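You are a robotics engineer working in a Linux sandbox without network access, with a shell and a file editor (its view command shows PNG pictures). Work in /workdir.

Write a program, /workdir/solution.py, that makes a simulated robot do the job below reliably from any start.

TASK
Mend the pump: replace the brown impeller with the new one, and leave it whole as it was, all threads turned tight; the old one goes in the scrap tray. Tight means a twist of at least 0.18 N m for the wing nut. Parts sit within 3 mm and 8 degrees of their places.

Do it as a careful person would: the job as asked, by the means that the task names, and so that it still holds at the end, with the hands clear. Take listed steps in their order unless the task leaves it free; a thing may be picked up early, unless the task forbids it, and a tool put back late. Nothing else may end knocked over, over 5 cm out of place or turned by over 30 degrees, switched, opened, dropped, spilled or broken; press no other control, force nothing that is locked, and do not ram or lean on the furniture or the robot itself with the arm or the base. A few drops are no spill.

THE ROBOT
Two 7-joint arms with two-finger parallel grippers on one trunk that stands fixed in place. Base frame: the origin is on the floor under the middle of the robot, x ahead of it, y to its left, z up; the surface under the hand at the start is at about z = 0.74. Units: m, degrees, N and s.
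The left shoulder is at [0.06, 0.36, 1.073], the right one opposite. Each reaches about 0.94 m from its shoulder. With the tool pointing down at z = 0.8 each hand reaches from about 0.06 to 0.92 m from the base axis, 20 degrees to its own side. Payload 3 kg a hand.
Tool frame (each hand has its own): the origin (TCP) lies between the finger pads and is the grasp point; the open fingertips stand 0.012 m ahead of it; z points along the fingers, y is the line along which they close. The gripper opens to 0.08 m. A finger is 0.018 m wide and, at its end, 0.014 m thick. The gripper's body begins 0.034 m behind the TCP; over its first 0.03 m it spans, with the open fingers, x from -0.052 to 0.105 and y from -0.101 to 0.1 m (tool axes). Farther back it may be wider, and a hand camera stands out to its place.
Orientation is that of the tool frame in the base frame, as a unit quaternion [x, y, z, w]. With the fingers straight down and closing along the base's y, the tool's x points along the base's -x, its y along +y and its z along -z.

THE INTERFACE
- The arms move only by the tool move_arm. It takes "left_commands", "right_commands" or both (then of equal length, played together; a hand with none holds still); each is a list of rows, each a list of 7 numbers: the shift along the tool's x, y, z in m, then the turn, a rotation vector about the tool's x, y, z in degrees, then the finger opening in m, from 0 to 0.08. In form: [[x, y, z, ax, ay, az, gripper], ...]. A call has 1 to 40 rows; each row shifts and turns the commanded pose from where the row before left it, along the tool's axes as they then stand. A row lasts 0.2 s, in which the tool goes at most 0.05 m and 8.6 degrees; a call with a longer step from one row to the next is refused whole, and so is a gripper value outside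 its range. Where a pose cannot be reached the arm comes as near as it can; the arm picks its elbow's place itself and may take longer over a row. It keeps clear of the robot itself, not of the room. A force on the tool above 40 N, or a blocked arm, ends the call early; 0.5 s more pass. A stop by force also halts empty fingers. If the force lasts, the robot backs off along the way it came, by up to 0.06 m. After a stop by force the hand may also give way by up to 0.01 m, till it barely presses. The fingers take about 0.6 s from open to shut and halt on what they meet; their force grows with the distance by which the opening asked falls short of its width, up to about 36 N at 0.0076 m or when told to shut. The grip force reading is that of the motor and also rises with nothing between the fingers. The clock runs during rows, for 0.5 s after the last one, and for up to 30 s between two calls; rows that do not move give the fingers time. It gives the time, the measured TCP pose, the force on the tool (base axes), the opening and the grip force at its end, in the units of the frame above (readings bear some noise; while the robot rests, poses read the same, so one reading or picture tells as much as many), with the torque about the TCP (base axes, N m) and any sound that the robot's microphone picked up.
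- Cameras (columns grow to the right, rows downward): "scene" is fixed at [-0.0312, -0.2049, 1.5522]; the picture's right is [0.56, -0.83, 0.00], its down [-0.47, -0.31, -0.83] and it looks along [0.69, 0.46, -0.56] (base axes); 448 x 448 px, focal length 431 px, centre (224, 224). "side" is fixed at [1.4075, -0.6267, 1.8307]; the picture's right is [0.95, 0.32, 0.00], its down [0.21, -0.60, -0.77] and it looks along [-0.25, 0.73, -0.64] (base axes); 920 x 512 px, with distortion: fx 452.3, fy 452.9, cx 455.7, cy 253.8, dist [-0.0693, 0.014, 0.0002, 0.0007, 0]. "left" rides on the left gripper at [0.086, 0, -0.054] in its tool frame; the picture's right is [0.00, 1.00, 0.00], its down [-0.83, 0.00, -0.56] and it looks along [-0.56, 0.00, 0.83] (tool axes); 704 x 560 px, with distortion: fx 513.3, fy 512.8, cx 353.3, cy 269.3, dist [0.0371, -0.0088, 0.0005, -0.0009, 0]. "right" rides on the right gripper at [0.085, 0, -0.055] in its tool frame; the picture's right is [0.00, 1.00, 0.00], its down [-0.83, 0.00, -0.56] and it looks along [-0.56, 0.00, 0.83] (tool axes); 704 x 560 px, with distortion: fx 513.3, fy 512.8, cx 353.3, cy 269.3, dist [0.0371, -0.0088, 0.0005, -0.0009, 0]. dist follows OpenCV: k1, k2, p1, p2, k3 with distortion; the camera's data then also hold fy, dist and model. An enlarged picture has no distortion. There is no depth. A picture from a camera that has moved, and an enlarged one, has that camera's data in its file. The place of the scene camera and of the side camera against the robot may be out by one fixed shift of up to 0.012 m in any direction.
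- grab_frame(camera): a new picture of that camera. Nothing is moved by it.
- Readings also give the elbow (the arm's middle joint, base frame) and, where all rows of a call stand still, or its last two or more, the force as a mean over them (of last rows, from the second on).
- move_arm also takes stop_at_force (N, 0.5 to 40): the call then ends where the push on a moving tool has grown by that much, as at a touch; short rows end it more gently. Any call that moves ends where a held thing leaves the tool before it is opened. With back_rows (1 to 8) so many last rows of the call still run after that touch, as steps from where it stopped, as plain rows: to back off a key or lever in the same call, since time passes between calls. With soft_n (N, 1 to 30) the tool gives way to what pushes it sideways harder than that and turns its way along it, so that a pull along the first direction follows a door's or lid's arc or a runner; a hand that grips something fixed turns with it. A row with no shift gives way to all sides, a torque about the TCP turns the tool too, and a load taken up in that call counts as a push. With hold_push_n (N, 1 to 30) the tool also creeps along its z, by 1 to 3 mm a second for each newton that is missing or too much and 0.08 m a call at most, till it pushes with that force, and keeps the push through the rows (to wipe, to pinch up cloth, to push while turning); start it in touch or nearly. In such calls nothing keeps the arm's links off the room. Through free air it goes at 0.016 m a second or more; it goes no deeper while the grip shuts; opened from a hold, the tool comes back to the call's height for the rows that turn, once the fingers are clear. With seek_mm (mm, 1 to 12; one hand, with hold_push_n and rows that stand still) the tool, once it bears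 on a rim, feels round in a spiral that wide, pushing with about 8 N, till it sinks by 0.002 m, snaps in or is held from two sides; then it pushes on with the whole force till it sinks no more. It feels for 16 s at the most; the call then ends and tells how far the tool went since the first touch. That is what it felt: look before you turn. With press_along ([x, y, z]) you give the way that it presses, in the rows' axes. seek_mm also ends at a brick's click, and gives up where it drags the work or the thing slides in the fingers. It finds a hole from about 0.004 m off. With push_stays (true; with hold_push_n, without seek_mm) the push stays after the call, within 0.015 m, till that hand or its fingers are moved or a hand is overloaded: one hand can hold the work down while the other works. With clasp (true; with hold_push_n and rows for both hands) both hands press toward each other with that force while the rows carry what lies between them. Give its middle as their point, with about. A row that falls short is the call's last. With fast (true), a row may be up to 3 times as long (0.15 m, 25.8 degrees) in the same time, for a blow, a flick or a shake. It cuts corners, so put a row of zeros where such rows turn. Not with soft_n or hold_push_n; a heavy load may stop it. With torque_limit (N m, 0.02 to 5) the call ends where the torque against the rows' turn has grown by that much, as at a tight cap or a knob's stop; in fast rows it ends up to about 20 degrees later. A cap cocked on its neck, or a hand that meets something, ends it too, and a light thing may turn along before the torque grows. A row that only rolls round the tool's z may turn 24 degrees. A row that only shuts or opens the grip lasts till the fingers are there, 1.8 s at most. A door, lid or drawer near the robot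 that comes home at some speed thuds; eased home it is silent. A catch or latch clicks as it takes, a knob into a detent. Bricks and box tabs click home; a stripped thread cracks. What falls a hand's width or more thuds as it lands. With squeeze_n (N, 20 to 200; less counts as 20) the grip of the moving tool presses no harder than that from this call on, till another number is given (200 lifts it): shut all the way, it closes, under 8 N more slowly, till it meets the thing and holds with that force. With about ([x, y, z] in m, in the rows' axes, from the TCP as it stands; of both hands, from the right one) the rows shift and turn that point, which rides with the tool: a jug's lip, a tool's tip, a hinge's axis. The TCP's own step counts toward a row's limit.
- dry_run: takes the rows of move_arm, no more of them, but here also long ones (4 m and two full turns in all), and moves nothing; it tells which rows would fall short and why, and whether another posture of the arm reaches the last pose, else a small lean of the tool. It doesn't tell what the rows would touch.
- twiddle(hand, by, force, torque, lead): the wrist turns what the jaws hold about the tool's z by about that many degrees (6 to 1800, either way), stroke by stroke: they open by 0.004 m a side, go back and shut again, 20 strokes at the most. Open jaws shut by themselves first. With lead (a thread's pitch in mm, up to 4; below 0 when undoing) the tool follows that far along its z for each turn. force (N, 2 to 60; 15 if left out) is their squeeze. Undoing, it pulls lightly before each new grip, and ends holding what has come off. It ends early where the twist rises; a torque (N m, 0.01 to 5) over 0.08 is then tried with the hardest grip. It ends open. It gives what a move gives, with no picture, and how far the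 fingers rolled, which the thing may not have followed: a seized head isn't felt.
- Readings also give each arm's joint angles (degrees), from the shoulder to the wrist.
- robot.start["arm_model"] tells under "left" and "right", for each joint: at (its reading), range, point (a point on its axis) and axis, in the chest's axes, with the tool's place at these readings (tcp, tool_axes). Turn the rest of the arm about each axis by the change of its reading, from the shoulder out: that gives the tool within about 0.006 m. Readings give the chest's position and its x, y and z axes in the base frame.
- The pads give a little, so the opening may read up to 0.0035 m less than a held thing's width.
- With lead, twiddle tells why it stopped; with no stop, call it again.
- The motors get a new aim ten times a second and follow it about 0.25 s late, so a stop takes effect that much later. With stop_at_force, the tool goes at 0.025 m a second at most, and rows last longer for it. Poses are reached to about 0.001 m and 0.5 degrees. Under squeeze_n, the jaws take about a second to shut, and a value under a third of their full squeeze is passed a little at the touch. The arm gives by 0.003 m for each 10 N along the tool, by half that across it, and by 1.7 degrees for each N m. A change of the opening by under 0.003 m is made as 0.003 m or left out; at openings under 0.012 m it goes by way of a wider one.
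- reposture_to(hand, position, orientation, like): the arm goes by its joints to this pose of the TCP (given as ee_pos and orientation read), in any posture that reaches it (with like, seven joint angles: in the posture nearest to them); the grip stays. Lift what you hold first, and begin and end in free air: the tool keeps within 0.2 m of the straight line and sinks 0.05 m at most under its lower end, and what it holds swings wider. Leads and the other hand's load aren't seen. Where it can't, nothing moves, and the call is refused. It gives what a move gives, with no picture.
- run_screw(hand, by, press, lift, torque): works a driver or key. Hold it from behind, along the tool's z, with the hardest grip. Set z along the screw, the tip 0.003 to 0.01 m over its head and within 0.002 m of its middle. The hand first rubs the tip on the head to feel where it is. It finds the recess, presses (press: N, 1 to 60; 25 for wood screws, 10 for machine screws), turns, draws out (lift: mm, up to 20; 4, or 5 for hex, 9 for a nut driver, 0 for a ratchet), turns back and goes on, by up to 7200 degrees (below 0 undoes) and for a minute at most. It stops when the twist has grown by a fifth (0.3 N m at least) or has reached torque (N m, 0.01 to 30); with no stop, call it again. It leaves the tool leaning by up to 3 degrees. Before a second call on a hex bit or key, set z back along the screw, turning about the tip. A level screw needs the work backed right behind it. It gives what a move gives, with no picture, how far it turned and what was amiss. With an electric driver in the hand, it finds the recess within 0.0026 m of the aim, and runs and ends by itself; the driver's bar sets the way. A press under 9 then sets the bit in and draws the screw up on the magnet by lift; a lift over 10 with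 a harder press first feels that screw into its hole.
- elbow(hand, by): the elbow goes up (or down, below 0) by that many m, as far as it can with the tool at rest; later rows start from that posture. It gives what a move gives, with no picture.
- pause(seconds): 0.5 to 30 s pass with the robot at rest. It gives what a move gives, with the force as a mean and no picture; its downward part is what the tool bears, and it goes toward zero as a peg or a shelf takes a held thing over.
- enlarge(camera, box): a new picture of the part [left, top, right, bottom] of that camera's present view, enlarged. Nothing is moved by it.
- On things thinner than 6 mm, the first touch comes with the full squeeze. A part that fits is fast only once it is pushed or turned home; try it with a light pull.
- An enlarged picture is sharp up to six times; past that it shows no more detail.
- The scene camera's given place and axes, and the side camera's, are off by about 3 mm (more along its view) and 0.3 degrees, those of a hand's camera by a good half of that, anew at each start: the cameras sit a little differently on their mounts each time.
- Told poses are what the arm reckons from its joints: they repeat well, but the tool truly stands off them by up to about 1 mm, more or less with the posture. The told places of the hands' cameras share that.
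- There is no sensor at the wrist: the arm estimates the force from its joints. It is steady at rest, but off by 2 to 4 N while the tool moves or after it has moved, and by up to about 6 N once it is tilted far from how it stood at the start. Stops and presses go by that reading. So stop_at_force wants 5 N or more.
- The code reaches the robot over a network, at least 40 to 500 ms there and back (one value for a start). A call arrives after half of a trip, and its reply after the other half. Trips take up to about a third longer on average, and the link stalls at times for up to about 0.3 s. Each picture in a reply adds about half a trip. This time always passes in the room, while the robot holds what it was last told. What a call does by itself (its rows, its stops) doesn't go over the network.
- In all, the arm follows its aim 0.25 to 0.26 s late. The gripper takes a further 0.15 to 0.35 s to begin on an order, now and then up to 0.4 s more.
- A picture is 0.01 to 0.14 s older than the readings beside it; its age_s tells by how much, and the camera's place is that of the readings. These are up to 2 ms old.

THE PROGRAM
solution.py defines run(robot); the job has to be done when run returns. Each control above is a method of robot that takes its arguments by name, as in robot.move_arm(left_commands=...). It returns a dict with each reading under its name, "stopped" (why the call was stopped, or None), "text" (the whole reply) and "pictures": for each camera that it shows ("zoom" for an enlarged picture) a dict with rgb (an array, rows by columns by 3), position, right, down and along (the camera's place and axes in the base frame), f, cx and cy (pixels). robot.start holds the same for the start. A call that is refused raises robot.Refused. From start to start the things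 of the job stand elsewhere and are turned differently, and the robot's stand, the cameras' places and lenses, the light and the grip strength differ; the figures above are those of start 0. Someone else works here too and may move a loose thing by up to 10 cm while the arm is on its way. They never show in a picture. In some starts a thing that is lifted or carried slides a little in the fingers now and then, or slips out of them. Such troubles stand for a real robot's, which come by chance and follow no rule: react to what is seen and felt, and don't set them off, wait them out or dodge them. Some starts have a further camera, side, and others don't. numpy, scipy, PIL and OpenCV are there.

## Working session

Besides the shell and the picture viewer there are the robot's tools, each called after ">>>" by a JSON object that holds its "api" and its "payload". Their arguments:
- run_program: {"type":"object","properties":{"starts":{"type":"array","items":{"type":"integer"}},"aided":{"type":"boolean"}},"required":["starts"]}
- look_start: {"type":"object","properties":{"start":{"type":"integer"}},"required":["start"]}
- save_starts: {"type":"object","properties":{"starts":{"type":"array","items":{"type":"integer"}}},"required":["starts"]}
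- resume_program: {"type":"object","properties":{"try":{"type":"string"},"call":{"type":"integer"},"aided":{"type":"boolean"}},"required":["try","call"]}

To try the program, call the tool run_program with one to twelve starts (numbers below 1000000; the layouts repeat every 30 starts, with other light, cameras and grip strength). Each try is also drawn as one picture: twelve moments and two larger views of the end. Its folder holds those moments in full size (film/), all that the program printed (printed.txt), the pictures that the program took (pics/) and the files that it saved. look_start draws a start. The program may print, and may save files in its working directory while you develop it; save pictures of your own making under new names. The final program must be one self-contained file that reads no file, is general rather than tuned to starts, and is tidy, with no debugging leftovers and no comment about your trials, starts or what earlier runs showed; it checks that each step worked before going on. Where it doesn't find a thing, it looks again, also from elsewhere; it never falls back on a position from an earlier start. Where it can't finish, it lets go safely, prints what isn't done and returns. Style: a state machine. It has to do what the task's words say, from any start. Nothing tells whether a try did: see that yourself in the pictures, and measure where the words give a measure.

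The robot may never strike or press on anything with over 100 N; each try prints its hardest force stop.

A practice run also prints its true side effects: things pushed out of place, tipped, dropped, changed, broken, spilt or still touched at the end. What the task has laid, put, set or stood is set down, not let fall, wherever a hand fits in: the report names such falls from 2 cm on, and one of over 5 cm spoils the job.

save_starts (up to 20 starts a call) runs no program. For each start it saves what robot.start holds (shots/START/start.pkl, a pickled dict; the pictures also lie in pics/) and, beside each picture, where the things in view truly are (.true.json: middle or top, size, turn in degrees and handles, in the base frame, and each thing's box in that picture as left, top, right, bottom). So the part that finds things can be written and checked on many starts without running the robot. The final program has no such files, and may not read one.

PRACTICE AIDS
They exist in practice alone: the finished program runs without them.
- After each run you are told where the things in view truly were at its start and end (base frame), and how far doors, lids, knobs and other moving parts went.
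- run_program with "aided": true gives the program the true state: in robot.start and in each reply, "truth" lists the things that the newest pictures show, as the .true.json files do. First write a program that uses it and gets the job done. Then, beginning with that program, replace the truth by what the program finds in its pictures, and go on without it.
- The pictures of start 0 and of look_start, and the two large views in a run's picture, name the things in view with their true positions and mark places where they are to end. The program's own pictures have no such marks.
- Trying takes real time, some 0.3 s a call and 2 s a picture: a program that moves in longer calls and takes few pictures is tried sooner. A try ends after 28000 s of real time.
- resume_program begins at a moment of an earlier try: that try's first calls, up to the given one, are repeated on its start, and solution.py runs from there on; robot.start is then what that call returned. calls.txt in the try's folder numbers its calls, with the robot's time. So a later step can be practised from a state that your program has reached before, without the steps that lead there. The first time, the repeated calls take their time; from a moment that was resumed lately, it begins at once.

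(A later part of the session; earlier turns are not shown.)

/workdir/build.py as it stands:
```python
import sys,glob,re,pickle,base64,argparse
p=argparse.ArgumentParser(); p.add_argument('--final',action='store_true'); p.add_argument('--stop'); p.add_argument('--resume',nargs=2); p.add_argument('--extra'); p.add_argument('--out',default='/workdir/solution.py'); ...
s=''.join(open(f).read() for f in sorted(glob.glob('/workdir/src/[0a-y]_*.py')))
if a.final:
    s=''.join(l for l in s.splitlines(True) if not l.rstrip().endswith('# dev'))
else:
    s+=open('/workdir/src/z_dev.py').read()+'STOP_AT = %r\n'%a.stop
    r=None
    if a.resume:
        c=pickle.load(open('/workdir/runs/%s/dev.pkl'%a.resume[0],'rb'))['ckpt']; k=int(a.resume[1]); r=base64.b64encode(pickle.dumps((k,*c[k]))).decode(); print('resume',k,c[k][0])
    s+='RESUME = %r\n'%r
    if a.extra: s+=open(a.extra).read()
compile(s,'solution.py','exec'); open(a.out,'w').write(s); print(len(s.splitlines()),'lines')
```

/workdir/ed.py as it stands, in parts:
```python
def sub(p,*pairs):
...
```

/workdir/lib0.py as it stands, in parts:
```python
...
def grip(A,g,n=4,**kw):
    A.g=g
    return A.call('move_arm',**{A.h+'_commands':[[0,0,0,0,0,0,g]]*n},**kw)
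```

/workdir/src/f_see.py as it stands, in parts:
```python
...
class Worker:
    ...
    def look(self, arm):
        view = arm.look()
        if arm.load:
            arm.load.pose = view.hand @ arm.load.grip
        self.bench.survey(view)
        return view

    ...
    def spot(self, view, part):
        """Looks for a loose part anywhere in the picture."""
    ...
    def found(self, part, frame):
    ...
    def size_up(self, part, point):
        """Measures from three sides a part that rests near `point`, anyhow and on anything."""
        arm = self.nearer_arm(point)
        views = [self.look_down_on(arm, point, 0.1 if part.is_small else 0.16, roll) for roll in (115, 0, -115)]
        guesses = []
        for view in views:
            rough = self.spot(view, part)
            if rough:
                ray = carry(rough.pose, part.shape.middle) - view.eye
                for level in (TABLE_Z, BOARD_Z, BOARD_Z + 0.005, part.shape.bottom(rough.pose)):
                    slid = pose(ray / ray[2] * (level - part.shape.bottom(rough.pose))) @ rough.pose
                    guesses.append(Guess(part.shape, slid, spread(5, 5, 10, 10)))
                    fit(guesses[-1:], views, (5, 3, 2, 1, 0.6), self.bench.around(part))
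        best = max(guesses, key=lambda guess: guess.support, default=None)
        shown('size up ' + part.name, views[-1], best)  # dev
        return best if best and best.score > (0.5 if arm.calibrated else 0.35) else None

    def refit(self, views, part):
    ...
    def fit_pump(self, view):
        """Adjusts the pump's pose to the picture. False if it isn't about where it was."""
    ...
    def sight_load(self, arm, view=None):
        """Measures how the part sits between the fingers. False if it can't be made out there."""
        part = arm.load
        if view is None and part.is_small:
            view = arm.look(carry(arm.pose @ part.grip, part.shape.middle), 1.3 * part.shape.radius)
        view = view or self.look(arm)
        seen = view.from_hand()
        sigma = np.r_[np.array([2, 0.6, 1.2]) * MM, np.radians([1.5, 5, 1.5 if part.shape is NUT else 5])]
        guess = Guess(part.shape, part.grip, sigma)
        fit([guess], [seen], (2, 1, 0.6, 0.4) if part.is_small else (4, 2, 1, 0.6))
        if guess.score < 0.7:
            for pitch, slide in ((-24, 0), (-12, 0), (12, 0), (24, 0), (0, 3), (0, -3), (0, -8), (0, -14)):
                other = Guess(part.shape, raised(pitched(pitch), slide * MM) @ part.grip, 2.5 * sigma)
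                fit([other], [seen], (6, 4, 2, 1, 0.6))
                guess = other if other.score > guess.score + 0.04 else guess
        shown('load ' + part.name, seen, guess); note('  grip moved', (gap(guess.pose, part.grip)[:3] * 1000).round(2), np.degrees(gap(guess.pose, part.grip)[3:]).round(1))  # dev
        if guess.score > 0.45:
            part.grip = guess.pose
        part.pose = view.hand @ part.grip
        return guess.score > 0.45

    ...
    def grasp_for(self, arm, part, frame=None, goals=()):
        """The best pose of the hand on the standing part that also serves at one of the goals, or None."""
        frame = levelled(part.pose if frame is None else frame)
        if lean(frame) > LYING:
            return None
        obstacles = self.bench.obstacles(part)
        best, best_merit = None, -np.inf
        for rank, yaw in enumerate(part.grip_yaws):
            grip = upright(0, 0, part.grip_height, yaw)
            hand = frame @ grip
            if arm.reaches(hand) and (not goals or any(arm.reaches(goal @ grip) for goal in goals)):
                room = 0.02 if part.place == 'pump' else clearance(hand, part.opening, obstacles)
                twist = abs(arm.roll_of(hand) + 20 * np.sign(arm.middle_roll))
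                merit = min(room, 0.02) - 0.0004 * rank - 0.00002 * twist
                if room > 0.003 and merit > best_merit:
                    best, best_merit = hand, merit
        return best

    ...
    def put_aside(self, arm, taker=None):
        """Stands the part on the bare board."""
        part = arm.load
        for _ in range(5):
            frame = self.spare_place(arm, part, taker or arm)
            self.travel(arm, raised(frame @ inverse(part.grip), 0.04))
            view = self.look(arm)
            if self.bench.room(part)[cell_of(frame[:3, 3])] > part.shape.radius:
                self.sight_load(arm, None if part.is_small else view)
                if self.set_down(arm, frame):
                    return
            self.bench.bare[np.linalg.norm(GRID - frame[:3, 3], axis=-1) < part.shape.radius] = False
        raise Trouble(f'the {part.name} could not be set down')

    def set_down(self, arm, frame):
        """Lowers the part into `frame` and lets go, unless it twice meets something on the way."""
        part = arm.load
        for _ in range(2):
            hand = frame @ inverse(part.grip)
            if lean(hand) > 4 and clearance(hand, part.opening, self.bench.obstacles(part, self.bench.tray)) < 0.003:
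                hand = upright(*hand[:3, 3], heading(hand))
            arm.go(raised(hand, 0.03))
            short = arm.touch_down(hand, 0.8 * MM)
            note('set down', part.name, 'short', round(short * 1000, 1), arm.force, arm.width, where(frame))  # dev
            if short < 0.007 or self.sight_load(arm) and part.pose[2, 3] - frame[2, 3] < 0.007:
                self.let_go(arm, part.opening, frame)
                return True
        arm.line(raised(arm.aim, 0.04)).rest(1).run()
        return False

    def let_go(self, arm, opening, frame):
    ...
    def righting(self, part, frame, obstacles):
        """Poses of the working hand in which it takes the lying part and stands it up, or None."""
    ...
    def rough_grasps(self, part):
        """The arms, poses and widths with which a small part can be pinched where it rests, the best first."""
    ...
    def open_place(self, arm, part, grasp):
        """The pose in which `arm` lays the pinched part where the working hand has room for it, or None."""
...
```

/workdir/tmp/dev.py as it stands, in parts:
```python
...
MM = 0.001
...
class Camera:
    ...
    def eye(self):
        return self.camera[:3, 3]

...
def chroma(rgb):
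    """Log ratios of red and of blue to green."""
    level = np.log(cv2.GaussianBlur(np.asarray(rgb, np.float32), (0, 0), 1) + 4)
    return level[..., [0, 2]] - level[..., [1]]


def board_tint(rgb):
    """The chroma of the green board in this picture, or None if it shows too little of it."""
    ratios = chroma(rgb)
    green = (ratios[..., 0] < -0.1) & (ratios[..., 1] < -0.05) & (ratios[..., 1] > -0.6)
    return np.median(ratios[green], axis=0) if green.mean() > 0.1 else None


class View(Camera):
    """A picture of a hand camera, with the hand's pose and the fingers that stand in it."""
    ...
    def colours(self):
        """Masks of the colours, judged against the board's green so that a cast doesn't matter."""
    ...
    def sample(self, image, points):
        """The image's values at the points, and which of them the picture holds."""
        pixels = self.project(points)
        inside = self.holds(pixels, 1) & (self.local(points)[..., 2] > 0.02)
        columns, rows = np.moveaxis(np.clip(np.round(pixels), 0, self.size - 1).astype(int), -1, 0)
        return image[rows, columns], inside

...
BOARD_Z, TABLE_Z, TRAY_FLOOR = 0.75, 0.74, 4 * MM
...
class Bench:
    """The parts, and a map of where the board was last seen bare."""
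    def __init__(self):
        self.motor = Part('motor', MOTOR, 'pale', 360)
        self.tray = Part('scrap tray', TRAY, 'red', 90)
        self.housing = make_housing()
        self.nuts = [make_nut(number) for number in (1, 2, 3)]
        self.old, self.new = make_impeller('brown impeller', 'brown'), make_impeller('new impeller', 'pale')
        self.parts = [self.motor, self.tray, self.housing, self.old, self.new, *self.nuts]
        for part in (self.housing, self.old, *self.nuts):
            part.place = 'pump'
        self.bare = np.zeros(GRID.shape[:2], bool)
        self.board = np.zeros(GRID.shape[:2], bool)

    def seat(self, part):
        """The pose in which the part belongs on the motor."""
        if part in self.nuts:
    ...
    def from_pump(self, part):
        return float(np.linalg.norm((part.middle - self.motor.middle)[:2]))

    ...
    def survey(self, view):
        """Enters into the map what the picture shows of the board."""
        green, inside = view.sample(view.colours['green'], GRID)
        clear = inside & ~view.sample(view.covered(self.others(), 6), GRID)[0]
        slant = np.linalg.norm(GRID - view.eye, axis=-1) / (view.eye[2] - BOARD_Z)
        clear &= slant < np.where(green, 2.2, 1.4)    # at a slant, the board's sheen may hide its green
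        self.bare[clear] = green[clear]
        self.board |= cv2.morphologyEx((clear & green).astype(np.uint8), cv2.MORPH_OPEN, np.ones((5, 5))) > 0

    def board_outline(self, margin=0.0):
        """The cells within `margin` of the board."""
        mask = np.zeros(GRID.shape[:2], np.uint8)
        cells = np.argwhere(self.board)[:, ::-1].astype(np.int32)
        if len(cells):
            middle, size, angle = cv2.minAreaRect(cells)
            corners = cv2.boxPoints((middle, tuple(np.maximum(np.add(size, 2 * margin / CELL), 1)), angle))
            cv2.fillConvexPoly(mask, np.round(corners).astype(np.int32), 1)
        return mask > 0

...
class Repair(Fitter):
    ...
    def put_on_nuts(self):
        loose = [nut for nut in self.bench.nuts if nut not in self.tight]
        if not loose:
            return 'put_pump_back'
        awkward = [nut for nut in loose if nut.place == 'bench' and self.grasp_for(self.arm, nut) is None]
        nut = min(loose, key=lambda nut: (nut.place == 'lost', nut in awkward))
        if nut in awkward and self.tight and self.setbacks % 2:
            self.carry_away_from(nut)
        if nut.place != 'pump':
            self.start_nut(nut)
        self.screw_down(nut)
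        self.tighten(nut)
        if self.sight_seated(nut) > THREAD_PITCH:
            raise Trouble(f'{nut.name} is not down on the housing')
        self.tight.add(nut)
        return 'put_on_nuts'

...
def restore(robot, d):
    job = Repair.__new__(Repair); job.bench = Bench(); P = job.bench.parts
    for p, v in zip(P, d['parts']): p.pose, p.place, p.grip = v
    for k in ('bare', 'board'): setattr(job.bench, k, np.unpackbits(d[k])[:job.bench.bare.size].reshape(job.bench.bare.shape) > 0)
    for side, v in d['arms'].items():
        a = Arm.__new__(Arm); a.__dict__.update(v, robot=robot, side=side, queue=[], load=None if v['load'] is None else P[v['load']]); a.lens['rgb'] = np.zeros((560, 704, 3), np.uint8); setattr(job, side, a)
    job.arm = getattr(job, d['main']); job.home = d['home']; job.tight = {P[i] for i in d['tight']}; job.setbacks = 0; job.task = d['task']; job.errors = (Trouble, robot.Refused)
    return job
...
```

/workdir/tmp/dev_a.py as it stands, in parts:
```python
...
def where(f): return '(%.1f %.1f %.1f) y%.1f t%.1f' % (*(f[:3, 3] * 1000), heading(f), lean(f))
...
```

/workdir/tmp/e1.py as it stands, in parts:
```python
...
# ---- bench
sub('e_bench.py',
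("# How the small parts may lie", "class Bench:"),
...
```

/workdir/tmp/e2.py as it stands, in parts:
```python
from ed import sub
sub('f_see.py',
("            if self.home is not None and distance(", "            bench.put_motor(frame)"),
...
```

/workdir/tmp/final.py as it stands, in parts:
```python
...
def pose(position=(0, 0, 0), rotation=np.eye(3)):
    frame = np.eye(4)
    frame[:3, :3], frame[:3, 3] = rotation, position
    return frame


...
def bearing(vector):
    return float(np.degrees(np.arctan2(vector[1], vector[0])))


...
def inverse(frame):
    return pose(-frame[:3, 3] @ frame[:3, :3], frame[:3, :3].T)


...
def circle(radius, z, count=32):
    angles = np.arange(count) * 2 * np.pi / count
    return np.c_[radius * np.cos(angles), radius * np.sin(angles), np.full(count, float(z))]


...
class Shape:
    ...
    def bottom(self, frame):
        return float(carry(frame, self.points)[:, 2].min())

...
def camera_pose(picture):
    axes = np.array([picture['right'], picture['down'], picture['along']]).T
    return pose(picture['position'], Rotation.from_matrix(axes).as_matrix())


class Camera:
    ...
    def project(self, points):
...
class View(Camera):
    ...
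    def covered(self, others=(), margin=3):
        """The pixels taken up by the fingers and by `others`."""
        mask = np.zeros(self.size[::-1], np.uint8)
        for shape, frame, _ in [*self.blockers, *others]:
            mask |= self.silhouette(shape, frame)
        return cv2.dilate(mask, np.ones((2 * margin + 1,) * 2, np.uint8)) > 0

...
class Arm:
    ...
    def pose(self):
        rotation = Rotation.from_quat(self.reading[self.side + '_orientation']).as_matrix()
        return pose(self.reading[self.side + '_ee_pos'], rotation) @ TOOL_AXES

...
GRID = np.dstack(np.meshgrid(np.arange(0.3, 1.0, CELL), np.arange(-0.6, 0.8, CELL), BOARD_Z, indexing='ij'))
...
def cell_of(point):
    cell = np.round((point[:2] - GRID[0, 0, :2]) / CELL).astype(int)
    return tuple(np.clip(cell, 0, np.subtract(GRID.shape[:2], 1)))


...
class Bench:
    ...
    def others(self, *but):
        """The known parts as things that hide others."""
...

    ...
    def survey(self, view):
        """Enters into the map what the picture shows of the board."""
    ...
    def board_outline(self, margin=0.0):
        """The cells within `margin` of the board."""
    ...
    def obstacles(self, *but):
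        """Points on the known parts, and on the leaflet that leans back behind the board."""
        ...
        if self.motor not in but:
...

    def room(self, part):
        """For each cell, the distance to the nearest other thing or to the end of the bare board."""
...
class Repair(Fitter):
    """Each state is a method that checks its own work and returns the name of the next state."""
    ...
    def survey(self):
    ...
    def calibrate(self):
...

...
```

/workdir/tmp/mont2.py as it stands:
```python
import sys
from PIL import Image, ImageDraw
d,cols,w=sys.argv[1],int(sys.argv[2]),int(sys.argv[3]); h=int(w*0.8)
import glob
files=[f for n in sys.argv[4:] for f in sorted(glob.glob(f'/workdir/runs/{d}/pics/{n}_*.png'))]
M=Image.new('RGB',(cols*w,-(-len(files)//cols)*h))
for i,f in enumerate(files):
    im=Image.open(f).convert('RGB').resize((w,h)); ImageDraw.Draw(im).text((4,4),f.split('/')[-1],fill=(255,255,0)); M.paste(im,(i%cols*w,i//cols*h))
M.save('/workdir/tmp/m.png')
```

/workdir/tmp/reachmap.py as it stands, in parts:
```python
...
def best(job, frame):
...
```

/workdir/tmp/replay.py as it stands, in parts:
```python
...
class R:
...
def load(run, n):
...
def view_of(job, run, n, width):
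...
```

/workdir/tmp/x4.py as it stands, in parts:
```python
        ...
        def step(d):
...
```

View /workdir/tmp/m.png

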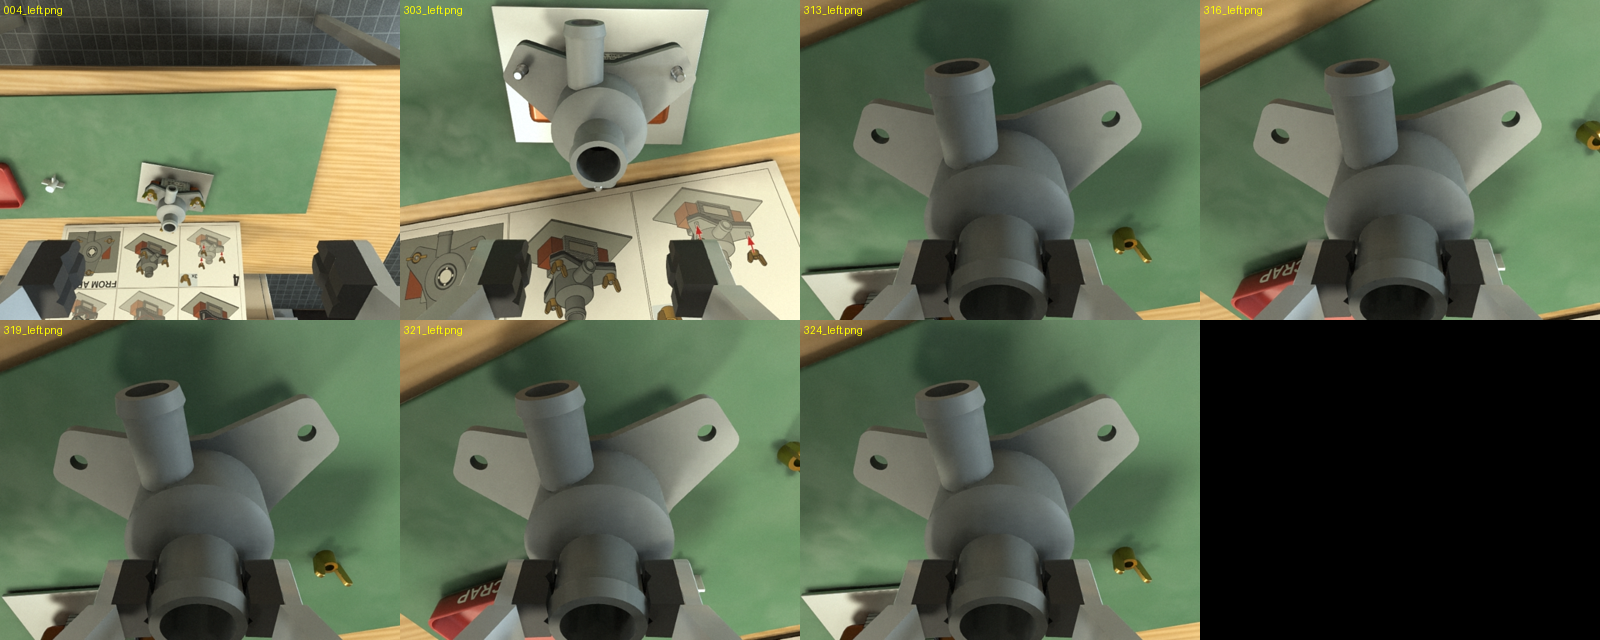

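```bash
cd /workdir && python3 build.py --out tmp/dev.py && cat > tmp/g121.py <<'E'
exec(open('/workdir/tmp/replay.py').read())
ims=[]
for n in (303,313,316):
    d=load('054_start121',n); t=board_tint(d['rgb']); v=View(d,np.eye(4),np.eye(4),[],t); c=chroma(d['rgb'])-t
    print(n,t,[ (p,c[p[1],p[0]].round(2), d['rgb'][p[1],p[0]]) for p in ((260,40),(280,70),(470,100),(600,330),(60,300),(420,330))])
    m=d['rgb'].copy(); m[~v.colours['green']]=(255,0,255)
    ims.append(np.vstack([m,np.clip(128+np.dstack([c[...,0]]*3)*400,0,255).astype(np.uint8),np.clip(128+np.dstack([c[...,1]]*3)*400,0,255).astype(np.uint8)]))
cv2.imwrite('/workdir/tmp/m.png',cv2.resize(np.hstack(ims),None,fx=.6,fy=.6,interpolation=cv2.INTER_AREA)[:,:,::-1])
E
python3 tmp/g121.py
```

```text
2398 lines
303 [-0.24657059 -0.30574846] [((260, 40), array([0.25, 0.18], dtype=float32), array([190, 190, 168], dtype=uint8)), ((280, 70), array([0.26, 0.17], dtype=float32), array([110, 107,  94], dtype=uint8)), ((470, 100), array([0.22, 0.21], dtype=float32), array([160, 165, 149], dtype=uint8)), ((600, 330), array([0.27, 0.16], dtype=float32), array([240, 233, 201], dtype=uint8)), ((60, 300), array([-0.01, -0.  ], dtype=float32), array([ 95, 123,  90], dtype=uint8)), ((420, 330), array([0.31, 0.1 ], dtype=float32), array([135, 127, 102], dtype=uint8))]
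313 [-0.27896357 -0.30199838] [((260, 40), array([-0.03,  0.04], dtype=float32), array([47, 65, 48], dtype=uint8)), ((280, 70), array([-0.05,  0.05], dtype=float32), array([44, 63, 49], dtype=uint8)), ((470, 100), array([0.01, 0.02], dtype=float32), array([ 79, 106,  78], dtype=uint8)), ((600, 330), array([-0.01,  0.  ], dtype=float32), array([71, 97, 71], dtype=uint8)), ((60, 300), array([0.07, 0.03], dtype=float32), array([78, 97, 73], dtype=uint8)), ((420, 330), array([0.21, 0.29], dtype=float32), array([ 97, 104, 104], dtype=uint8))]
316 [-0.26088142 -0.30801916] [((260, 40), array([-0.02,  0.01], dtype=float32), array([56, 77, 56], dtype=uint8)), ((280, 70), array([-0.03,  0.02], dtype=float32), array([57, 78, 58], dtype=uint8)), ((470, 100), array([-0.01,  0.01], dtype=float32), array([ 89, 118,  87], dtype=uint8)), ((600, 330), array([-0.02, -0.04], dtype=float32), array([115, 154, 108], dtype=uint8)), ((60, 300), array([0.03, 0.01], dtype=float32), array([ 86, 108,  81], dtype=uint8)), ((420, 330), array([0.2 , 0.27], dtype=float32), array([111, 118, 112], dtype=uint8))]
```

View /workdir/tmp/m.png

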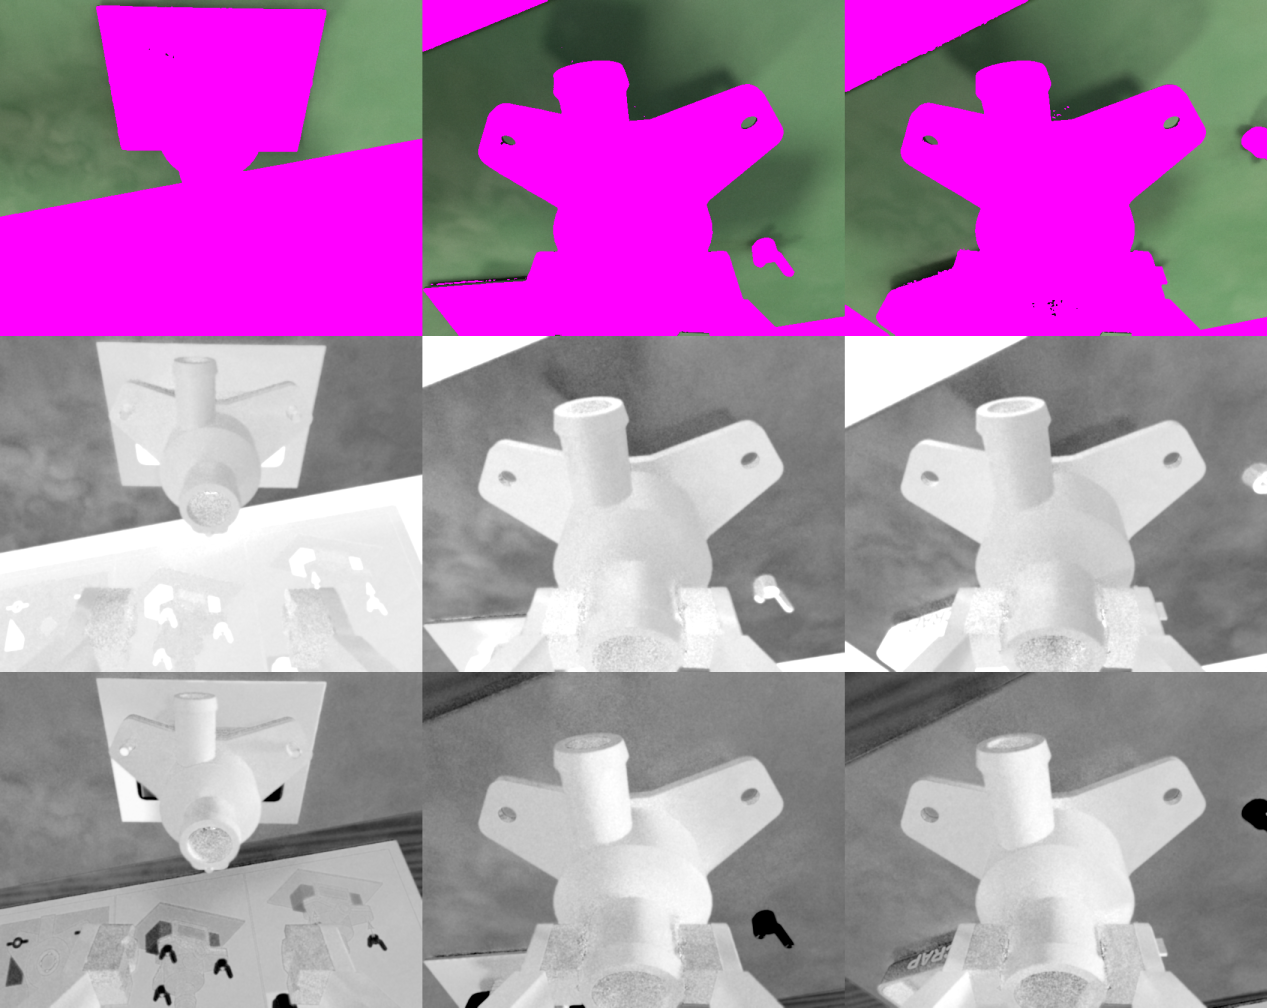

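```bash
cd /workdir && cat > tmp/g121.py <<'E'
exec(open('/workdir/tmp/replay.py').read())
import os
run='054_start121'
r=R(100); r.start['pictures']['left']=load(run,0) if False else dict(json.load(open(f'/workdir/runs/{run}/pics/000_left.json')),rgb=np.zeros((560,704,3),np.uint8))
E
ls runs/054_start121/pics | grep png | sort -n | head -16 | tr '\n' ' '
```

```text
000_left.png 000_right.png 000_scene.png 000_side.png 004_left.png 007_left.png 010_left.png 012_left.png 015_left.png 017_left.png 021_left.png 022_zoom.png 025_left.png 035_left.png 040_left.png 046_left.png 
```

>>> {"api": "save_starts", "payload": {"starts": [121,122]}}

```text
shots/121: start.pkl, pics/000_scene.true.json, pics/000_right.true.json, pics/000_left.true.json, pics/000_side.true.json
shots/122: start.pkl, pics/000_scene.true.json, pics/000_right.true.json, pics/000_left.true.json, pics/000_side.true.json
```

```bash
cd /workdir && cat >> tmp/replay.py <<'E'
def calibrated(run, n, nums):
    job = Repair(R(n)); job.travel = lambda *a: None; seq = iter(nums); look = job.look
    def nxt(arm):
        arm.robot.pic = load(run, next(seq)); return look(arm)
    job.look = nxt; job.survey(); job.calibrate(); job.look = look
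    return job
E
cat > tmp/g121.py <<'E'
exec(open('/workdir/tmp/replay.py').read())
run='054_start121'
job=calibrated(run,121,(4,7,10,12,15,17)); b=job.bench; arm=job.arm
for nut,(x,y) in zip(b.nuts,((.65,.041),(.591,.1),(.62,.39))): nut.place='lost'
v=view_of(job,run,303,0.048); job.fit_pump(v)
h=b.housing; print('housing',where(h.pose),'hand',where(v.hand), 'rel', where(inverse(v.hand)@h.pose))
h.grip=inverse(v.hand@pose((0,0,-0.07)))@h.pose; h.grip[1,3]=0; print('grip',where(h.grip)); arm.load=h; h.place='hand'
ims=[]
for n in (313,316):
    v=view_of(job,run,n,0.026); g0=h.grip.copy()
    print('hand',where(v.hand),'housing',where(h.pose), 'room', b.room(h)[cell_of(h.pose[:3,3])], h.shape.radius)
    im=v.rgb.copy(); cov=v.covered(b.others(),6); im[~v.colours['green']&~cov]=(255,0,255); im[cov]//=2
    for p in v.project(GRID[~b.bare & b.board_outline(-0.01)]): cv2.circle(im,tuple(int(x) for x in np.clip(p,-9,999)),2,(255,255,0),-1)
    ims.append(im); job.sight_load(arm,v); h.grip=g0
cv2.imwrite('/workdir/tmp/m.png',np.hstack(ims)[:,:,::-1])
E
python3 tmp/g121.py | grep -v spot
```

```text
    0 #0 calibrate (750.8 202.4 750.0) y-102.6 t0.1 s0.74 o0.00 n1549 v6
    0 #0 mount left (0.9 0.0 2.6) y-0.0 t0.3 [ 0.27 -0.1  -0.04]
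    0 #0 pump (750.8 202.8 749.8) y-102.8 t0.2 s0.74 o0.00 n443 v7
housing (750.7 203.0 801.7) y-102.8 t0.1 hand (749.2 203.6 926.3) y-12.0 t0.3 rel (1.8 0.2 -124.6) y-90.8 t0.2
grip (1.8 0.0 -54.6) y-90.8 t0.2
hand (609.7 330.4 843.5) y-18.2 t0.1 housing (611.3 329.9 788.9) y-109.0 t0.2 room 0.036969 0.07033477173344574
    0 #0 load housing (1.6 0.7 -53.0) y-85.2 t1.9 s0.84 o0.00 n220 v8
    0 #0   grip moved [-0.21  0.66  1.61] [ 0.1 -1.7  5.7]
hand (608.7 -59.4 844.1) y-22.6 t0.3 housing (610.1 -60.1 789.5) y-113.4 t0.1 room 0.039953496 0.07033477173344574
    0 #0 load housing (1.7 0.6 -53.0) y-85.2 t1.9 s0.85 o0.00 n223 v9
    0 #0   grip moved [-0.18  0.65  1.6 ] [ 0.1 -1.7  5.7]
```

View /workdir/tmp/m.png

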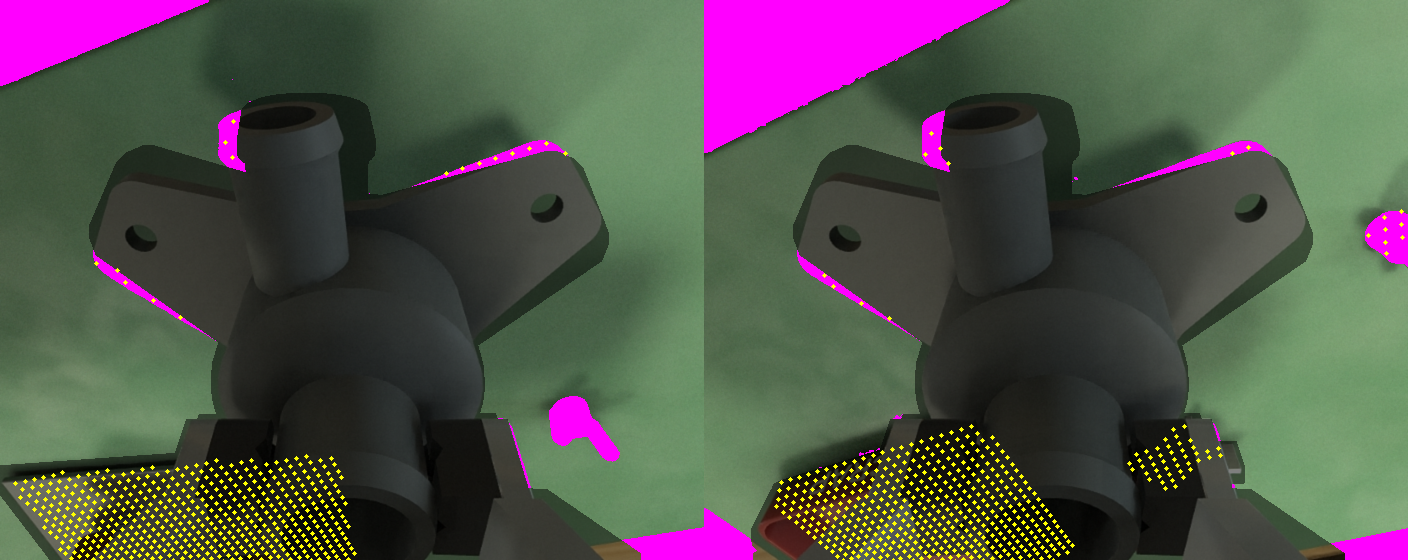

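```bash
cd /workdir && python3 tmp/mont2.py 054_start122 5 360 725 730 732 734 748 750 752 754 756 766 768 772 774 786 789 791 805 816 818 821; grep -n "" runs/054_start122/calls.txt | tail -150 | cut -d: -f2 | awk '{printf "%s %s %s; ", $1,$2,substr($4,1,4)}'
```

```text
669 1216.1 move; 670 1216.3 grab; 671 1219.3 move; 672 1219.5 grab; 673 1222.5 move; 674 1222.7 grab; 675 1229.0 move; 676 1229.2 dry_; 677 1229.5 dry_; 678 1231.0 move; 679 1235.3 move; 680 1236.6 move; 681 1239.0 move; 682 1241.1 move; 683 1243.2 move; 684 1245.5 move; 685 1246.6 move; 686 1249.7 move; 687 1249.8 grab; 688 1253.4 move; 689 1253.6 grab; 690 1256.6 move; 691 1256.8 grab; 692 1259.8 move; 693 1260.0 grab; 694 1266.0 move; 695 1266.2 grab; 696 1268.1 move; 697 1269.4 move; 698 1270.6 move; 699 1271.9 move; 700 1273.8 move; 701 1275.6 move; 702 1280.9 move; 703 1283.0 move; 704 1285.9 move; 705 1286.0 grab; 706 1289.6 move; 707 1289.9 grab; 708 1291.0 elbo; 709 1293.8 move; 710 1294.0 grab; 711 1297.0 move; 712 1297.2 grab; 713 1302.1 move; 714 1302.3 dry_; 715 1302.5 dry_; 716 1304.2 move; 717 1308.6 move; 718 1309.9 move; 719 1311.1 move; 720 1312.4 move; 721 1314.0 move; 722 1318.1 move; 723 1322.1 move; 724 1322.3 grab; 725 1323.5 elbo; 726 1326.4 move; 727 1326.5 grab; 728 1329.6 move; 729 1329.8 grab; 730 1336.5 move; 731 1336.7 dry_; 732 1336.8 dry_; 733 1338.5 move; 734 1342.9 move; 735 1344.1 move; 736 1345.5 move; 737 1346.8 move; 738 1348.2 move; 739 1352.3 move; 740 1354.2 move; 741 1355.2 elbo; 742 1358.3 move; 743 1358.5 grab; 744 1360.4 move; 745 1361.7 move; 746 1362.9 move; 747 1364.2 move; 748 1366.1 move; 749 1367.8 move; 750 1373.1 move; 751 1375.1 move; 752 1378.0 move; 753 1378.2 grab; 754 1381.7 move; 755 1381.9 grab; 756 1383.0 elbo; 757 1385.8 move; 758 1386.0 grab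; 759 1389.0 move; 760 1389.2 grab; 761 1393.8 move; 762 1393.9 dry_; 763 1394.1 dry_; 764 1395.8 move; 765 1400.1 move; 766 1401.4 move; 767 1402.7 move; 768 1404.0 move; 769 1405.6 move; 770 1409.7 move; 771 1413.8 move; 772 1414.0 grab; 773 1415.1 elbo; 774 1418.0 move; 775 1418.1 grab; 776 1421.2 move; 777 1421.3 grab; 778 1427.4 move; 779 1427.6 dry_; 780 1427.8 dry_; 781 1429.5 move; 782 1433.8 move; 783 1435.1 move; 784 1436.4 move; 785 1437.7 move; 786 1439.1 move; 787 1443.8 move; 788 1445.3 move; 789 1446.8 elbo; 790 1450.0 move; 791 1450.2 grab; 792 1452.1 move; 793 1453.3 move; 794 1454.6 move; 795 1455.9 move; 796 1457.8 move; 797 1459.5 move; 798 1464.8 move; 799 1466.8 move; 800 1469.7 move; 801 1470.0 grab; 802 1473.5 move; 803 1473.6 grab; 804 1476.6 move; 805 1476.8 grab; 806 1479.9 move; 807 1480.1 grab; 808 1485.0 move; 809 1485.2 dry_; 810 1485.4 dry_; 811 1487.0 move; 812 1491.4 move; 813 1492.7 move; 814 1494.0 move; 815 1495.2 move; 816 1496.8 move; 817 1500.5 move; 818 1504.8 move; 
```

View /workdir/tmp/m.png

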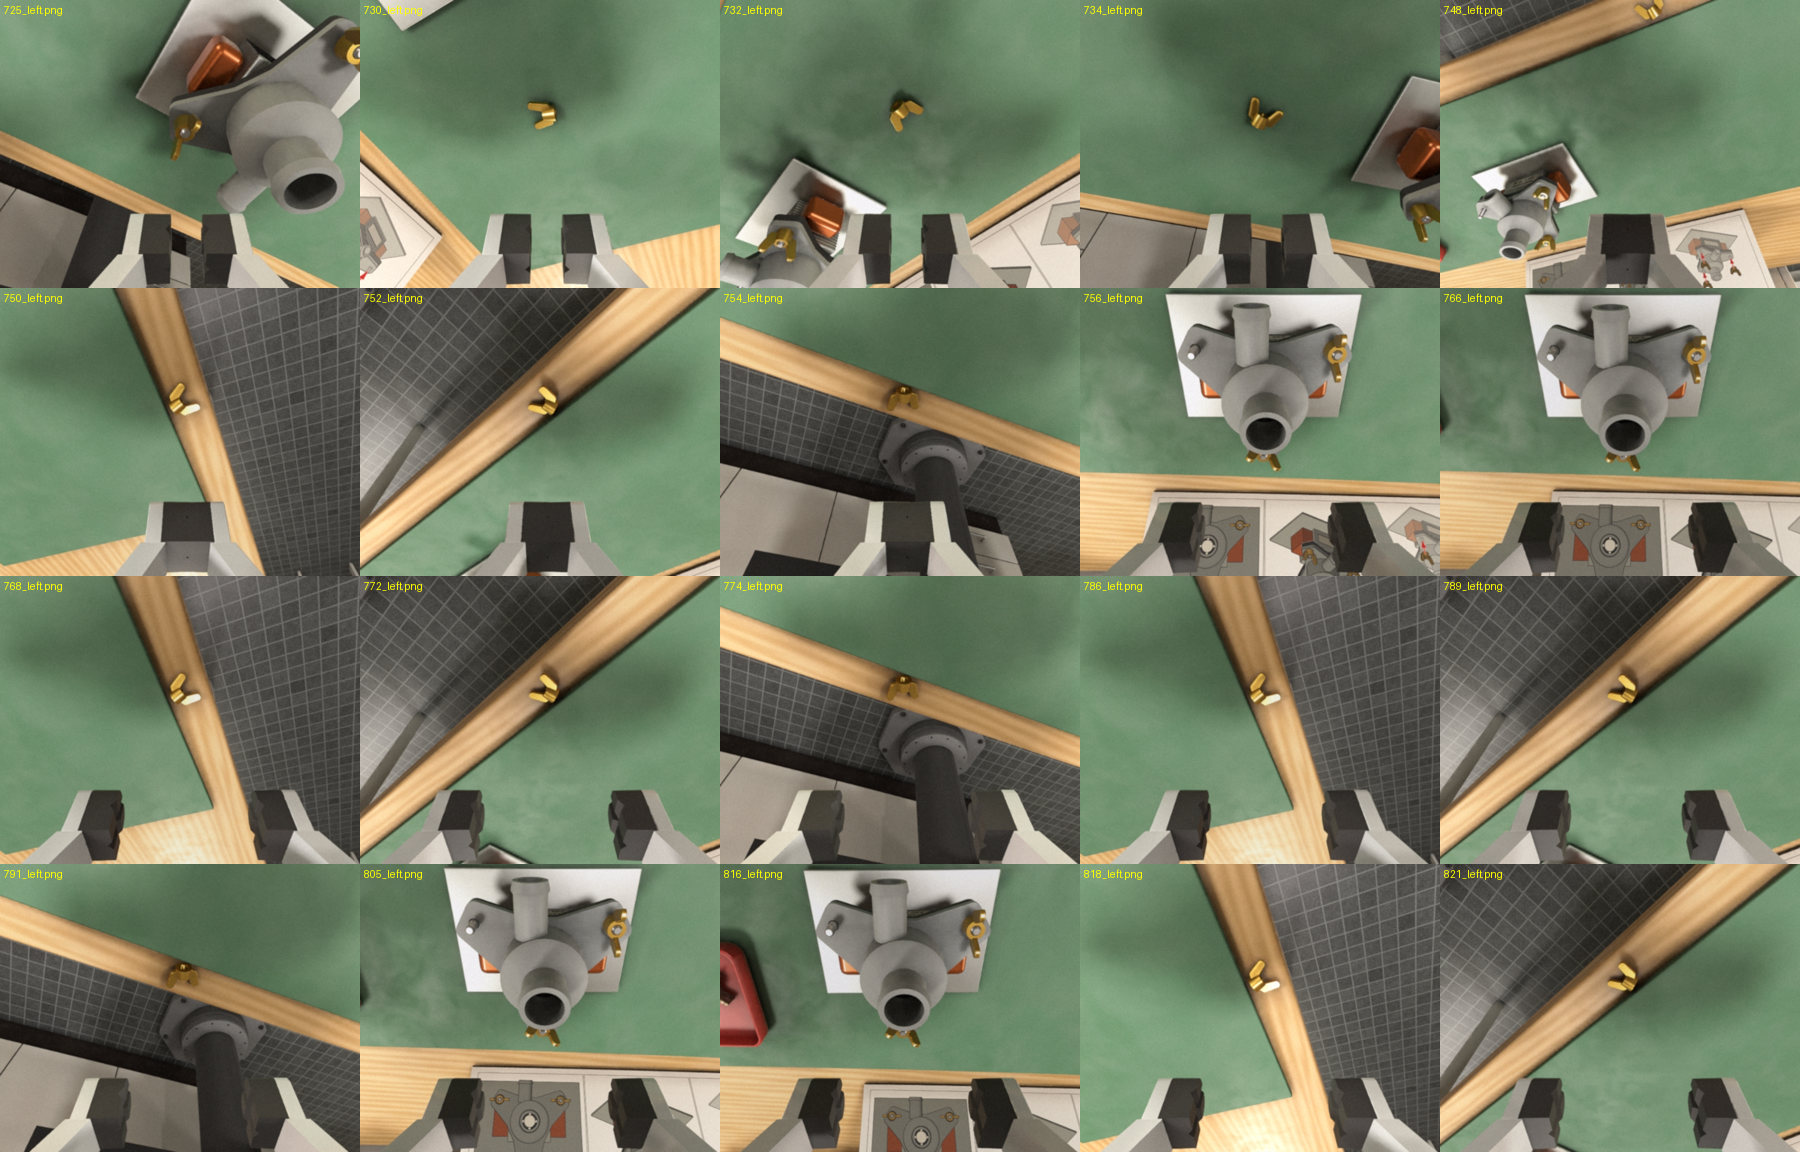

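```bash
cd /workdir && sed -n 640,672p runs/054_start122/calls.txt | awk '{printf "%s %s %s; ", $1,$2,$4}'; echo; cat > tmp/g122.py <<'E'
exec(open('/workdir/tmp/replay.py').read())
import os
run='054_start122'
nums=sorted(int(f.split('_')[0]) for f in os.listdir(f'/workdir/runs/{run}/pics') if f.endswith('left.png') and not f.startswith('000'))
job=calibrated(run,122,nums[:6]); b=job.bench; arm=job.arm
for n in (725,730,732,734,748,750,756,766,805,816):
    d=load(run,n); print(n, where(camera_pose(d)@inverse(arm.mount)))
v=view_of(job,run,756,0.048); g=job.spot(v,b.motor); job.found(b.motor,g.pose)
b.old.place='lost'; nut=b.nuts[2]; nut.place='lost'
for seq,w in (((730,732,734),0.011),((768,772,774),0.048)):
    it=iter(seq); job.look_down_on=lambda *a: view_of(job,run,next(it),w)
    g=job.size_up(nut,np.array([.6,.3,.75])); job.found(nut,g.pose); print(where(nut.pose), 'bottom',nut.shape.bottom(nut.pose), 'axis bearing',bearing(nut.pose[:3,2]))
    r=job.righting(nut,nut.pose,b.obstacles(nut)); print('righting', r and [where(x) for x in r])
    for a,h,o in job.rough_grasps(nut)[:20:3]: print('  ',a.side,where(h),round(o,4))
E
python3 tmp/g122.py | grep -v "spot"
```

```text
640 1168.1 move_arm; 641 1169.8 move_arm; 642 1173.1 move_arm; 643 1173.3 grab_frame; 644 1174.8 move_arm; 645 1176.0 move_arm; 646 1177.3 move_arm; 647 1179.1 move_arm; 648 1180.4 move_arm; 649 1182.8 move_arm; 650 1184.5 move_arm; 651 1186.3 move_arm; 652 1188.2 move_arm; 653 1189.8 move_arm; 654 1191.8 move_arm; 655 1191.9 grab_frame; 656 1193.4 move_arm; 657 1195.1 move_arm; 658 1197.0 move_arm; 659 1198.1 move_arm; 660 1199.8 move_arm; 661 1201.5 move_arm; 662 1203.4 move_arm; 663 1205.1 move_arm; 664 1208.0 move_arm; 665 1208.2 grab_frame; 666 1208.6 enlarge; 667 1210.5 move_arm; 668 1212.0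 elbow; 669 1216.1 move_arm; 670 1216.3 grab_frame; 671 1219.3 move_arm; 672 1219.5 grab_frame; 
    0 #0 calibrate (798.1 128.0 750.0) y-87.4 t0.1 s0.72 o0.00 n1408 v6
    0 #0 mount left (-2.0 0.6 3.0) y-0.0 t0.3 [ 0.3  -0.05 -0.04]
725 (712.4 185.1 891.7) y-145.5 t0.1
730 (722.9 296.0 895.1) y66.1 t0.0
732 (717.2 333.6 895.6) y-49.0 t0.2
734 (753.6 322.7 895.1) y-163.9 t0.2
748 (602.2 329.5 989.9) y-20.3 t0.2
750 (563.0 345.0 895.2) y71.2 t0.2
756 (743.4 140.8 926.1) y2.6 t0.3
766 (743.8 90.8 925.9) y2.6 t0.1
805 (745.9 91.1 925.5) y2.6 t0.0
816 (714.4 52.6 925.4) y2.2 t0.2
    0 #0 size up wing nut 3 (722.2 318.7 756.6) y66.5 t96.8 s0.70 o0.00 n344 v10
(722.2 318.7 756.6) y66.5 t96.8 bottom 0.7496063018894759 axis bearing -11.40638662357012
righting None
   left (725.5 310.3 762.0) y30.0 t0.0 0.0356
   left (725.5 310.3 762.0) y-150.0 t0.0 0.0356
   left (732.7 314.6 762.0) y15.0 t0.0 0.0362
   left (738.5 316.2 762.0) y-165.0 t0.0 0.0362
   left (729.8 313.9 762.0) y-165.0 t0.0 0.0362
   left (730.7 322.8 762.0) y-60.0 t0.0 0.0351
   left (735.2 315.0 762.0) y-60.0 t0.0 0.0351
    0 #0 size up wing nut 3 (582.4 374.5 746.4) y-84.6 t96.9 s0.60 o0.00 n311 v13
(582.4 374.5 746.4) y-84.6 t96.9 bottom 0.739427512366784 axis bearing -162.45988597225684
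righting None
   left (575.3 380.4 751.8) y-120.0 t0.0 0.0355
   left (570.8 372.6 751.8) y-120.0 t0.0 0.0355
   left (570.8 372.6 751.8) y60.0 t0.0 0.0355
   left (575.3 380.4 751.8) y60.0 t0.0 0.0355
   left (571.2 373.0 751.8) y45.0 t0.0 0.0362
   left (575.4 377.2 751.8) y-135.0 t0.0 0.0362
   left (569.1 370.9 751.8) y-135.0 t0.0 0.0362
```

```bash
cd /workdir && cp -r src src_bak_0200 && python3 - <<'E'
from ed import sub
sub('e_bench.py',
"""        self.board = np.zeros(GRID.shape[:2], bool)

""", """        self.board = np.zeros(GRID.shape[:2], bool)
        self.board_top = np.zeros((0, 3))

""",
"""        clear = inside & ~view.sample(view.covered(self.others(), 6), GRID)[0]
""", """        held = [(part.shape, part.pose, 0) for part in self.parts if part.place == 'hand']
        clear = inside & ~view.sample(view.covered(self.others(), 6) | view.covered(held, 20), GRID)[0]
""",
"""    def board_outline(self, margin=0.0):
""", """    def trace_board(self, views, shape, frame):
        \"\"\"Finds the board's top closely round a part, for which its edge may be a step.\"\"\"
        points = np.r_[frame[:2, 3], BOARD_Z] + np.mgrid[-60:61:2, -60:61:2, :1].reshape(3, -1).T * MM
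        green, other = np.zeros((2, len(points)), bool)
        for view in views:
            shows, inside = view.sample(view.colours['green'], points)
            inside &= ~view.sample(view.covered([(shape, frame, 0)]), points)[0]
            green, other = green | inside & shows, other | inside & ~shows
        self.board_top = points[green & ~other]

    def board_outline(self, margin=0.0):
""")
sub('f_see.py',
"""        return best if best and best.score > (0.5 if arm.calibrated else 0.35) else None
""", """        if best is None or best.score < (0.5 if arm.calibrated else 0.35):
            return None
        self.bench.trace_board(views, part.shape, best.pose)
        return best
""",
"""        obstacles = self.bench.obstacles(part)
        obstacles = obstacles[np.linalg.norm(obstacles - part.middle, axis=1) < 0.33]
""", """        obstacles = self.bench.obstacles(part)
        obstacles = np.vstack([obstacles[np.linalg.norm(obstacles - part.middle, axis=1) < 0.33], self.bench.board_top])
""",
"""            view = self.look(arm)
            if self.bench.room(part)[cell_of(frame[:3, 3])] > part.shape.radius:
                self.sight_load(arm, None if part.is_small else view)
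                if self.set_down(arm, frame):
                    return
""", """            self.sight_load(arm)
            self.look(arm)
            looks_free = self.bench.room(part)[cell_of(frame[:3, 3])] > part.shape.radius
            if (looks_free or self.setbacks > 2) and self.set_down(arm, frame):
                return
""",
"""        view = view or self.look(arm)
        seen""", """        view = view or arm.look()
        seen""")
sub('g_job.py', "if nut in awkward and self.tight and self.setbacks % 2:", "if nut in awkward and self.tight and self.setbacks % 2 and self.bench.from_pump(nut) < 0.25:")
sub('z_dev.py', "job.bench = Bench(); P", "job.bench = Bench(); P")
E
python3 build.py --out tmp/dev.py && cat >> tmp/g122.py <<'E'
import matplotlib
E
sed -i '$d' tmp/g122.py; cat >> tmp/g122.py <<'E'
top=b.board_top; print('board edge x', [top[abs(top[:,1]-y)<0.001][:,0].min().round(4) for y in np.arange(.33,.42,.01)], len(top))
for k in range(6):
    job.setbacks=k
    for a,h,o in job.rough_grasps(nut)[3*k::5][:1]: print(k,a.side,where(h),round(o,4), 'place', (lambda p: p is not None and where(p))(job.open_place(a,nut,h)))
print(len(job.rough_grasps(nut)))
E
python3 tmp/g122.py | grep -v "spot" | tail -26; python3 tmp/g121.py | grep room
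```

```text
2413 lines
righting None
   left (725.5 310.3 762.0) y30.0 t0.0 0.0356
   left (725.5 310.3 762.0) y-150.0 t0.0 0.0356
   left (732.7 314.6 762.0) y15.0 t0.0 0.0362
   left (738.5 316.2 762.0) y-165.0 t0.0 0.0362
   left (729.8 313.9 762.0) y-165.0 t0.0 0.0362
   left (730.7 322.8 762.0) y-60.0 t0.0 0.0351
   left (735.2 315.0 762.0) y-60.0 t0.0 0.0351
    0 #0 size up wing nut 3 (582.4 374.5 746.4) y-84.6 t96.9 s0.60 o0.00 n311 v13
(582.4 374.5 746.4) y-84.6 t96.9 bottom 0.739427512366784 axis bearing -162.45988597225684
righting None
   left (567.0 369.6 751.8) y15.0 t0.0 0.0362
   left (569.7 369.5 751.8) y0.0 t0.0 0.0355
   left (569.7 369.5 751.8) y180.0 t0.0 0.0355
   left (569.2 369.5 753.7) y180.0 t15.0 0.0355
   left (572.2 369.5 753.7) y0.0 t15.0 0.0355
   left (569.3 370.1 751.8) y-15.0 t0.0 0.0358
   left (575.7 369.5 751.8) y0.0 t0.0 0.0355
board edge x [np.float64(0.5904), np.float64(0.5904), np.float64(0.5904), np.float64(0.5904), np.float64(0.5884), np.float64(0.5904), np.float64(0.5904), np.float64(0.5904), np.float64(0.5904)] 1653
0 left (567.0 369.6 751.8) y15.0 t0.0 0.0362 place (643.5 304.9 762.4) y-128.5 t0.0
1 left (569.7 369.5 751.8) y0.0 t0.0 0.0355 place (641.2 303.4 762.4) y-143.5 t0.0
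2 left (569.7 369.5 751.8) y180.0 t0.0 0.0355 place (641.2 303.4 762.4) y36.5 t0.0
3 left (569.2 369.5 753.7) y180.0 t15.0 0.0355 place (641.7 303.7 764.3) y36.5 t15.0
4 left (572.2 369.5 753.7) y0.0 t15.0 0.0355 place (639.2 301.9 764.3) y-143.5 t15.0
5 left (569.3 370.1 751.8) y-15.0 t0.0 0.0358 place (642.0 303.1 762.4) y-158.5 t0.0
38
hand (609.7 330.4 843.5) y-18.2 t0.1 housing (611.3 329.9 788.9) y-109.0 t0.2 room 0.099999994 0.07033477173344574
hand (608.7 -59.4 844.1) y-22.6 t0.3 housing (610.1 -60.1 789.5) y-113.4 t0.1 room 0.095 0.07033477173344574
```

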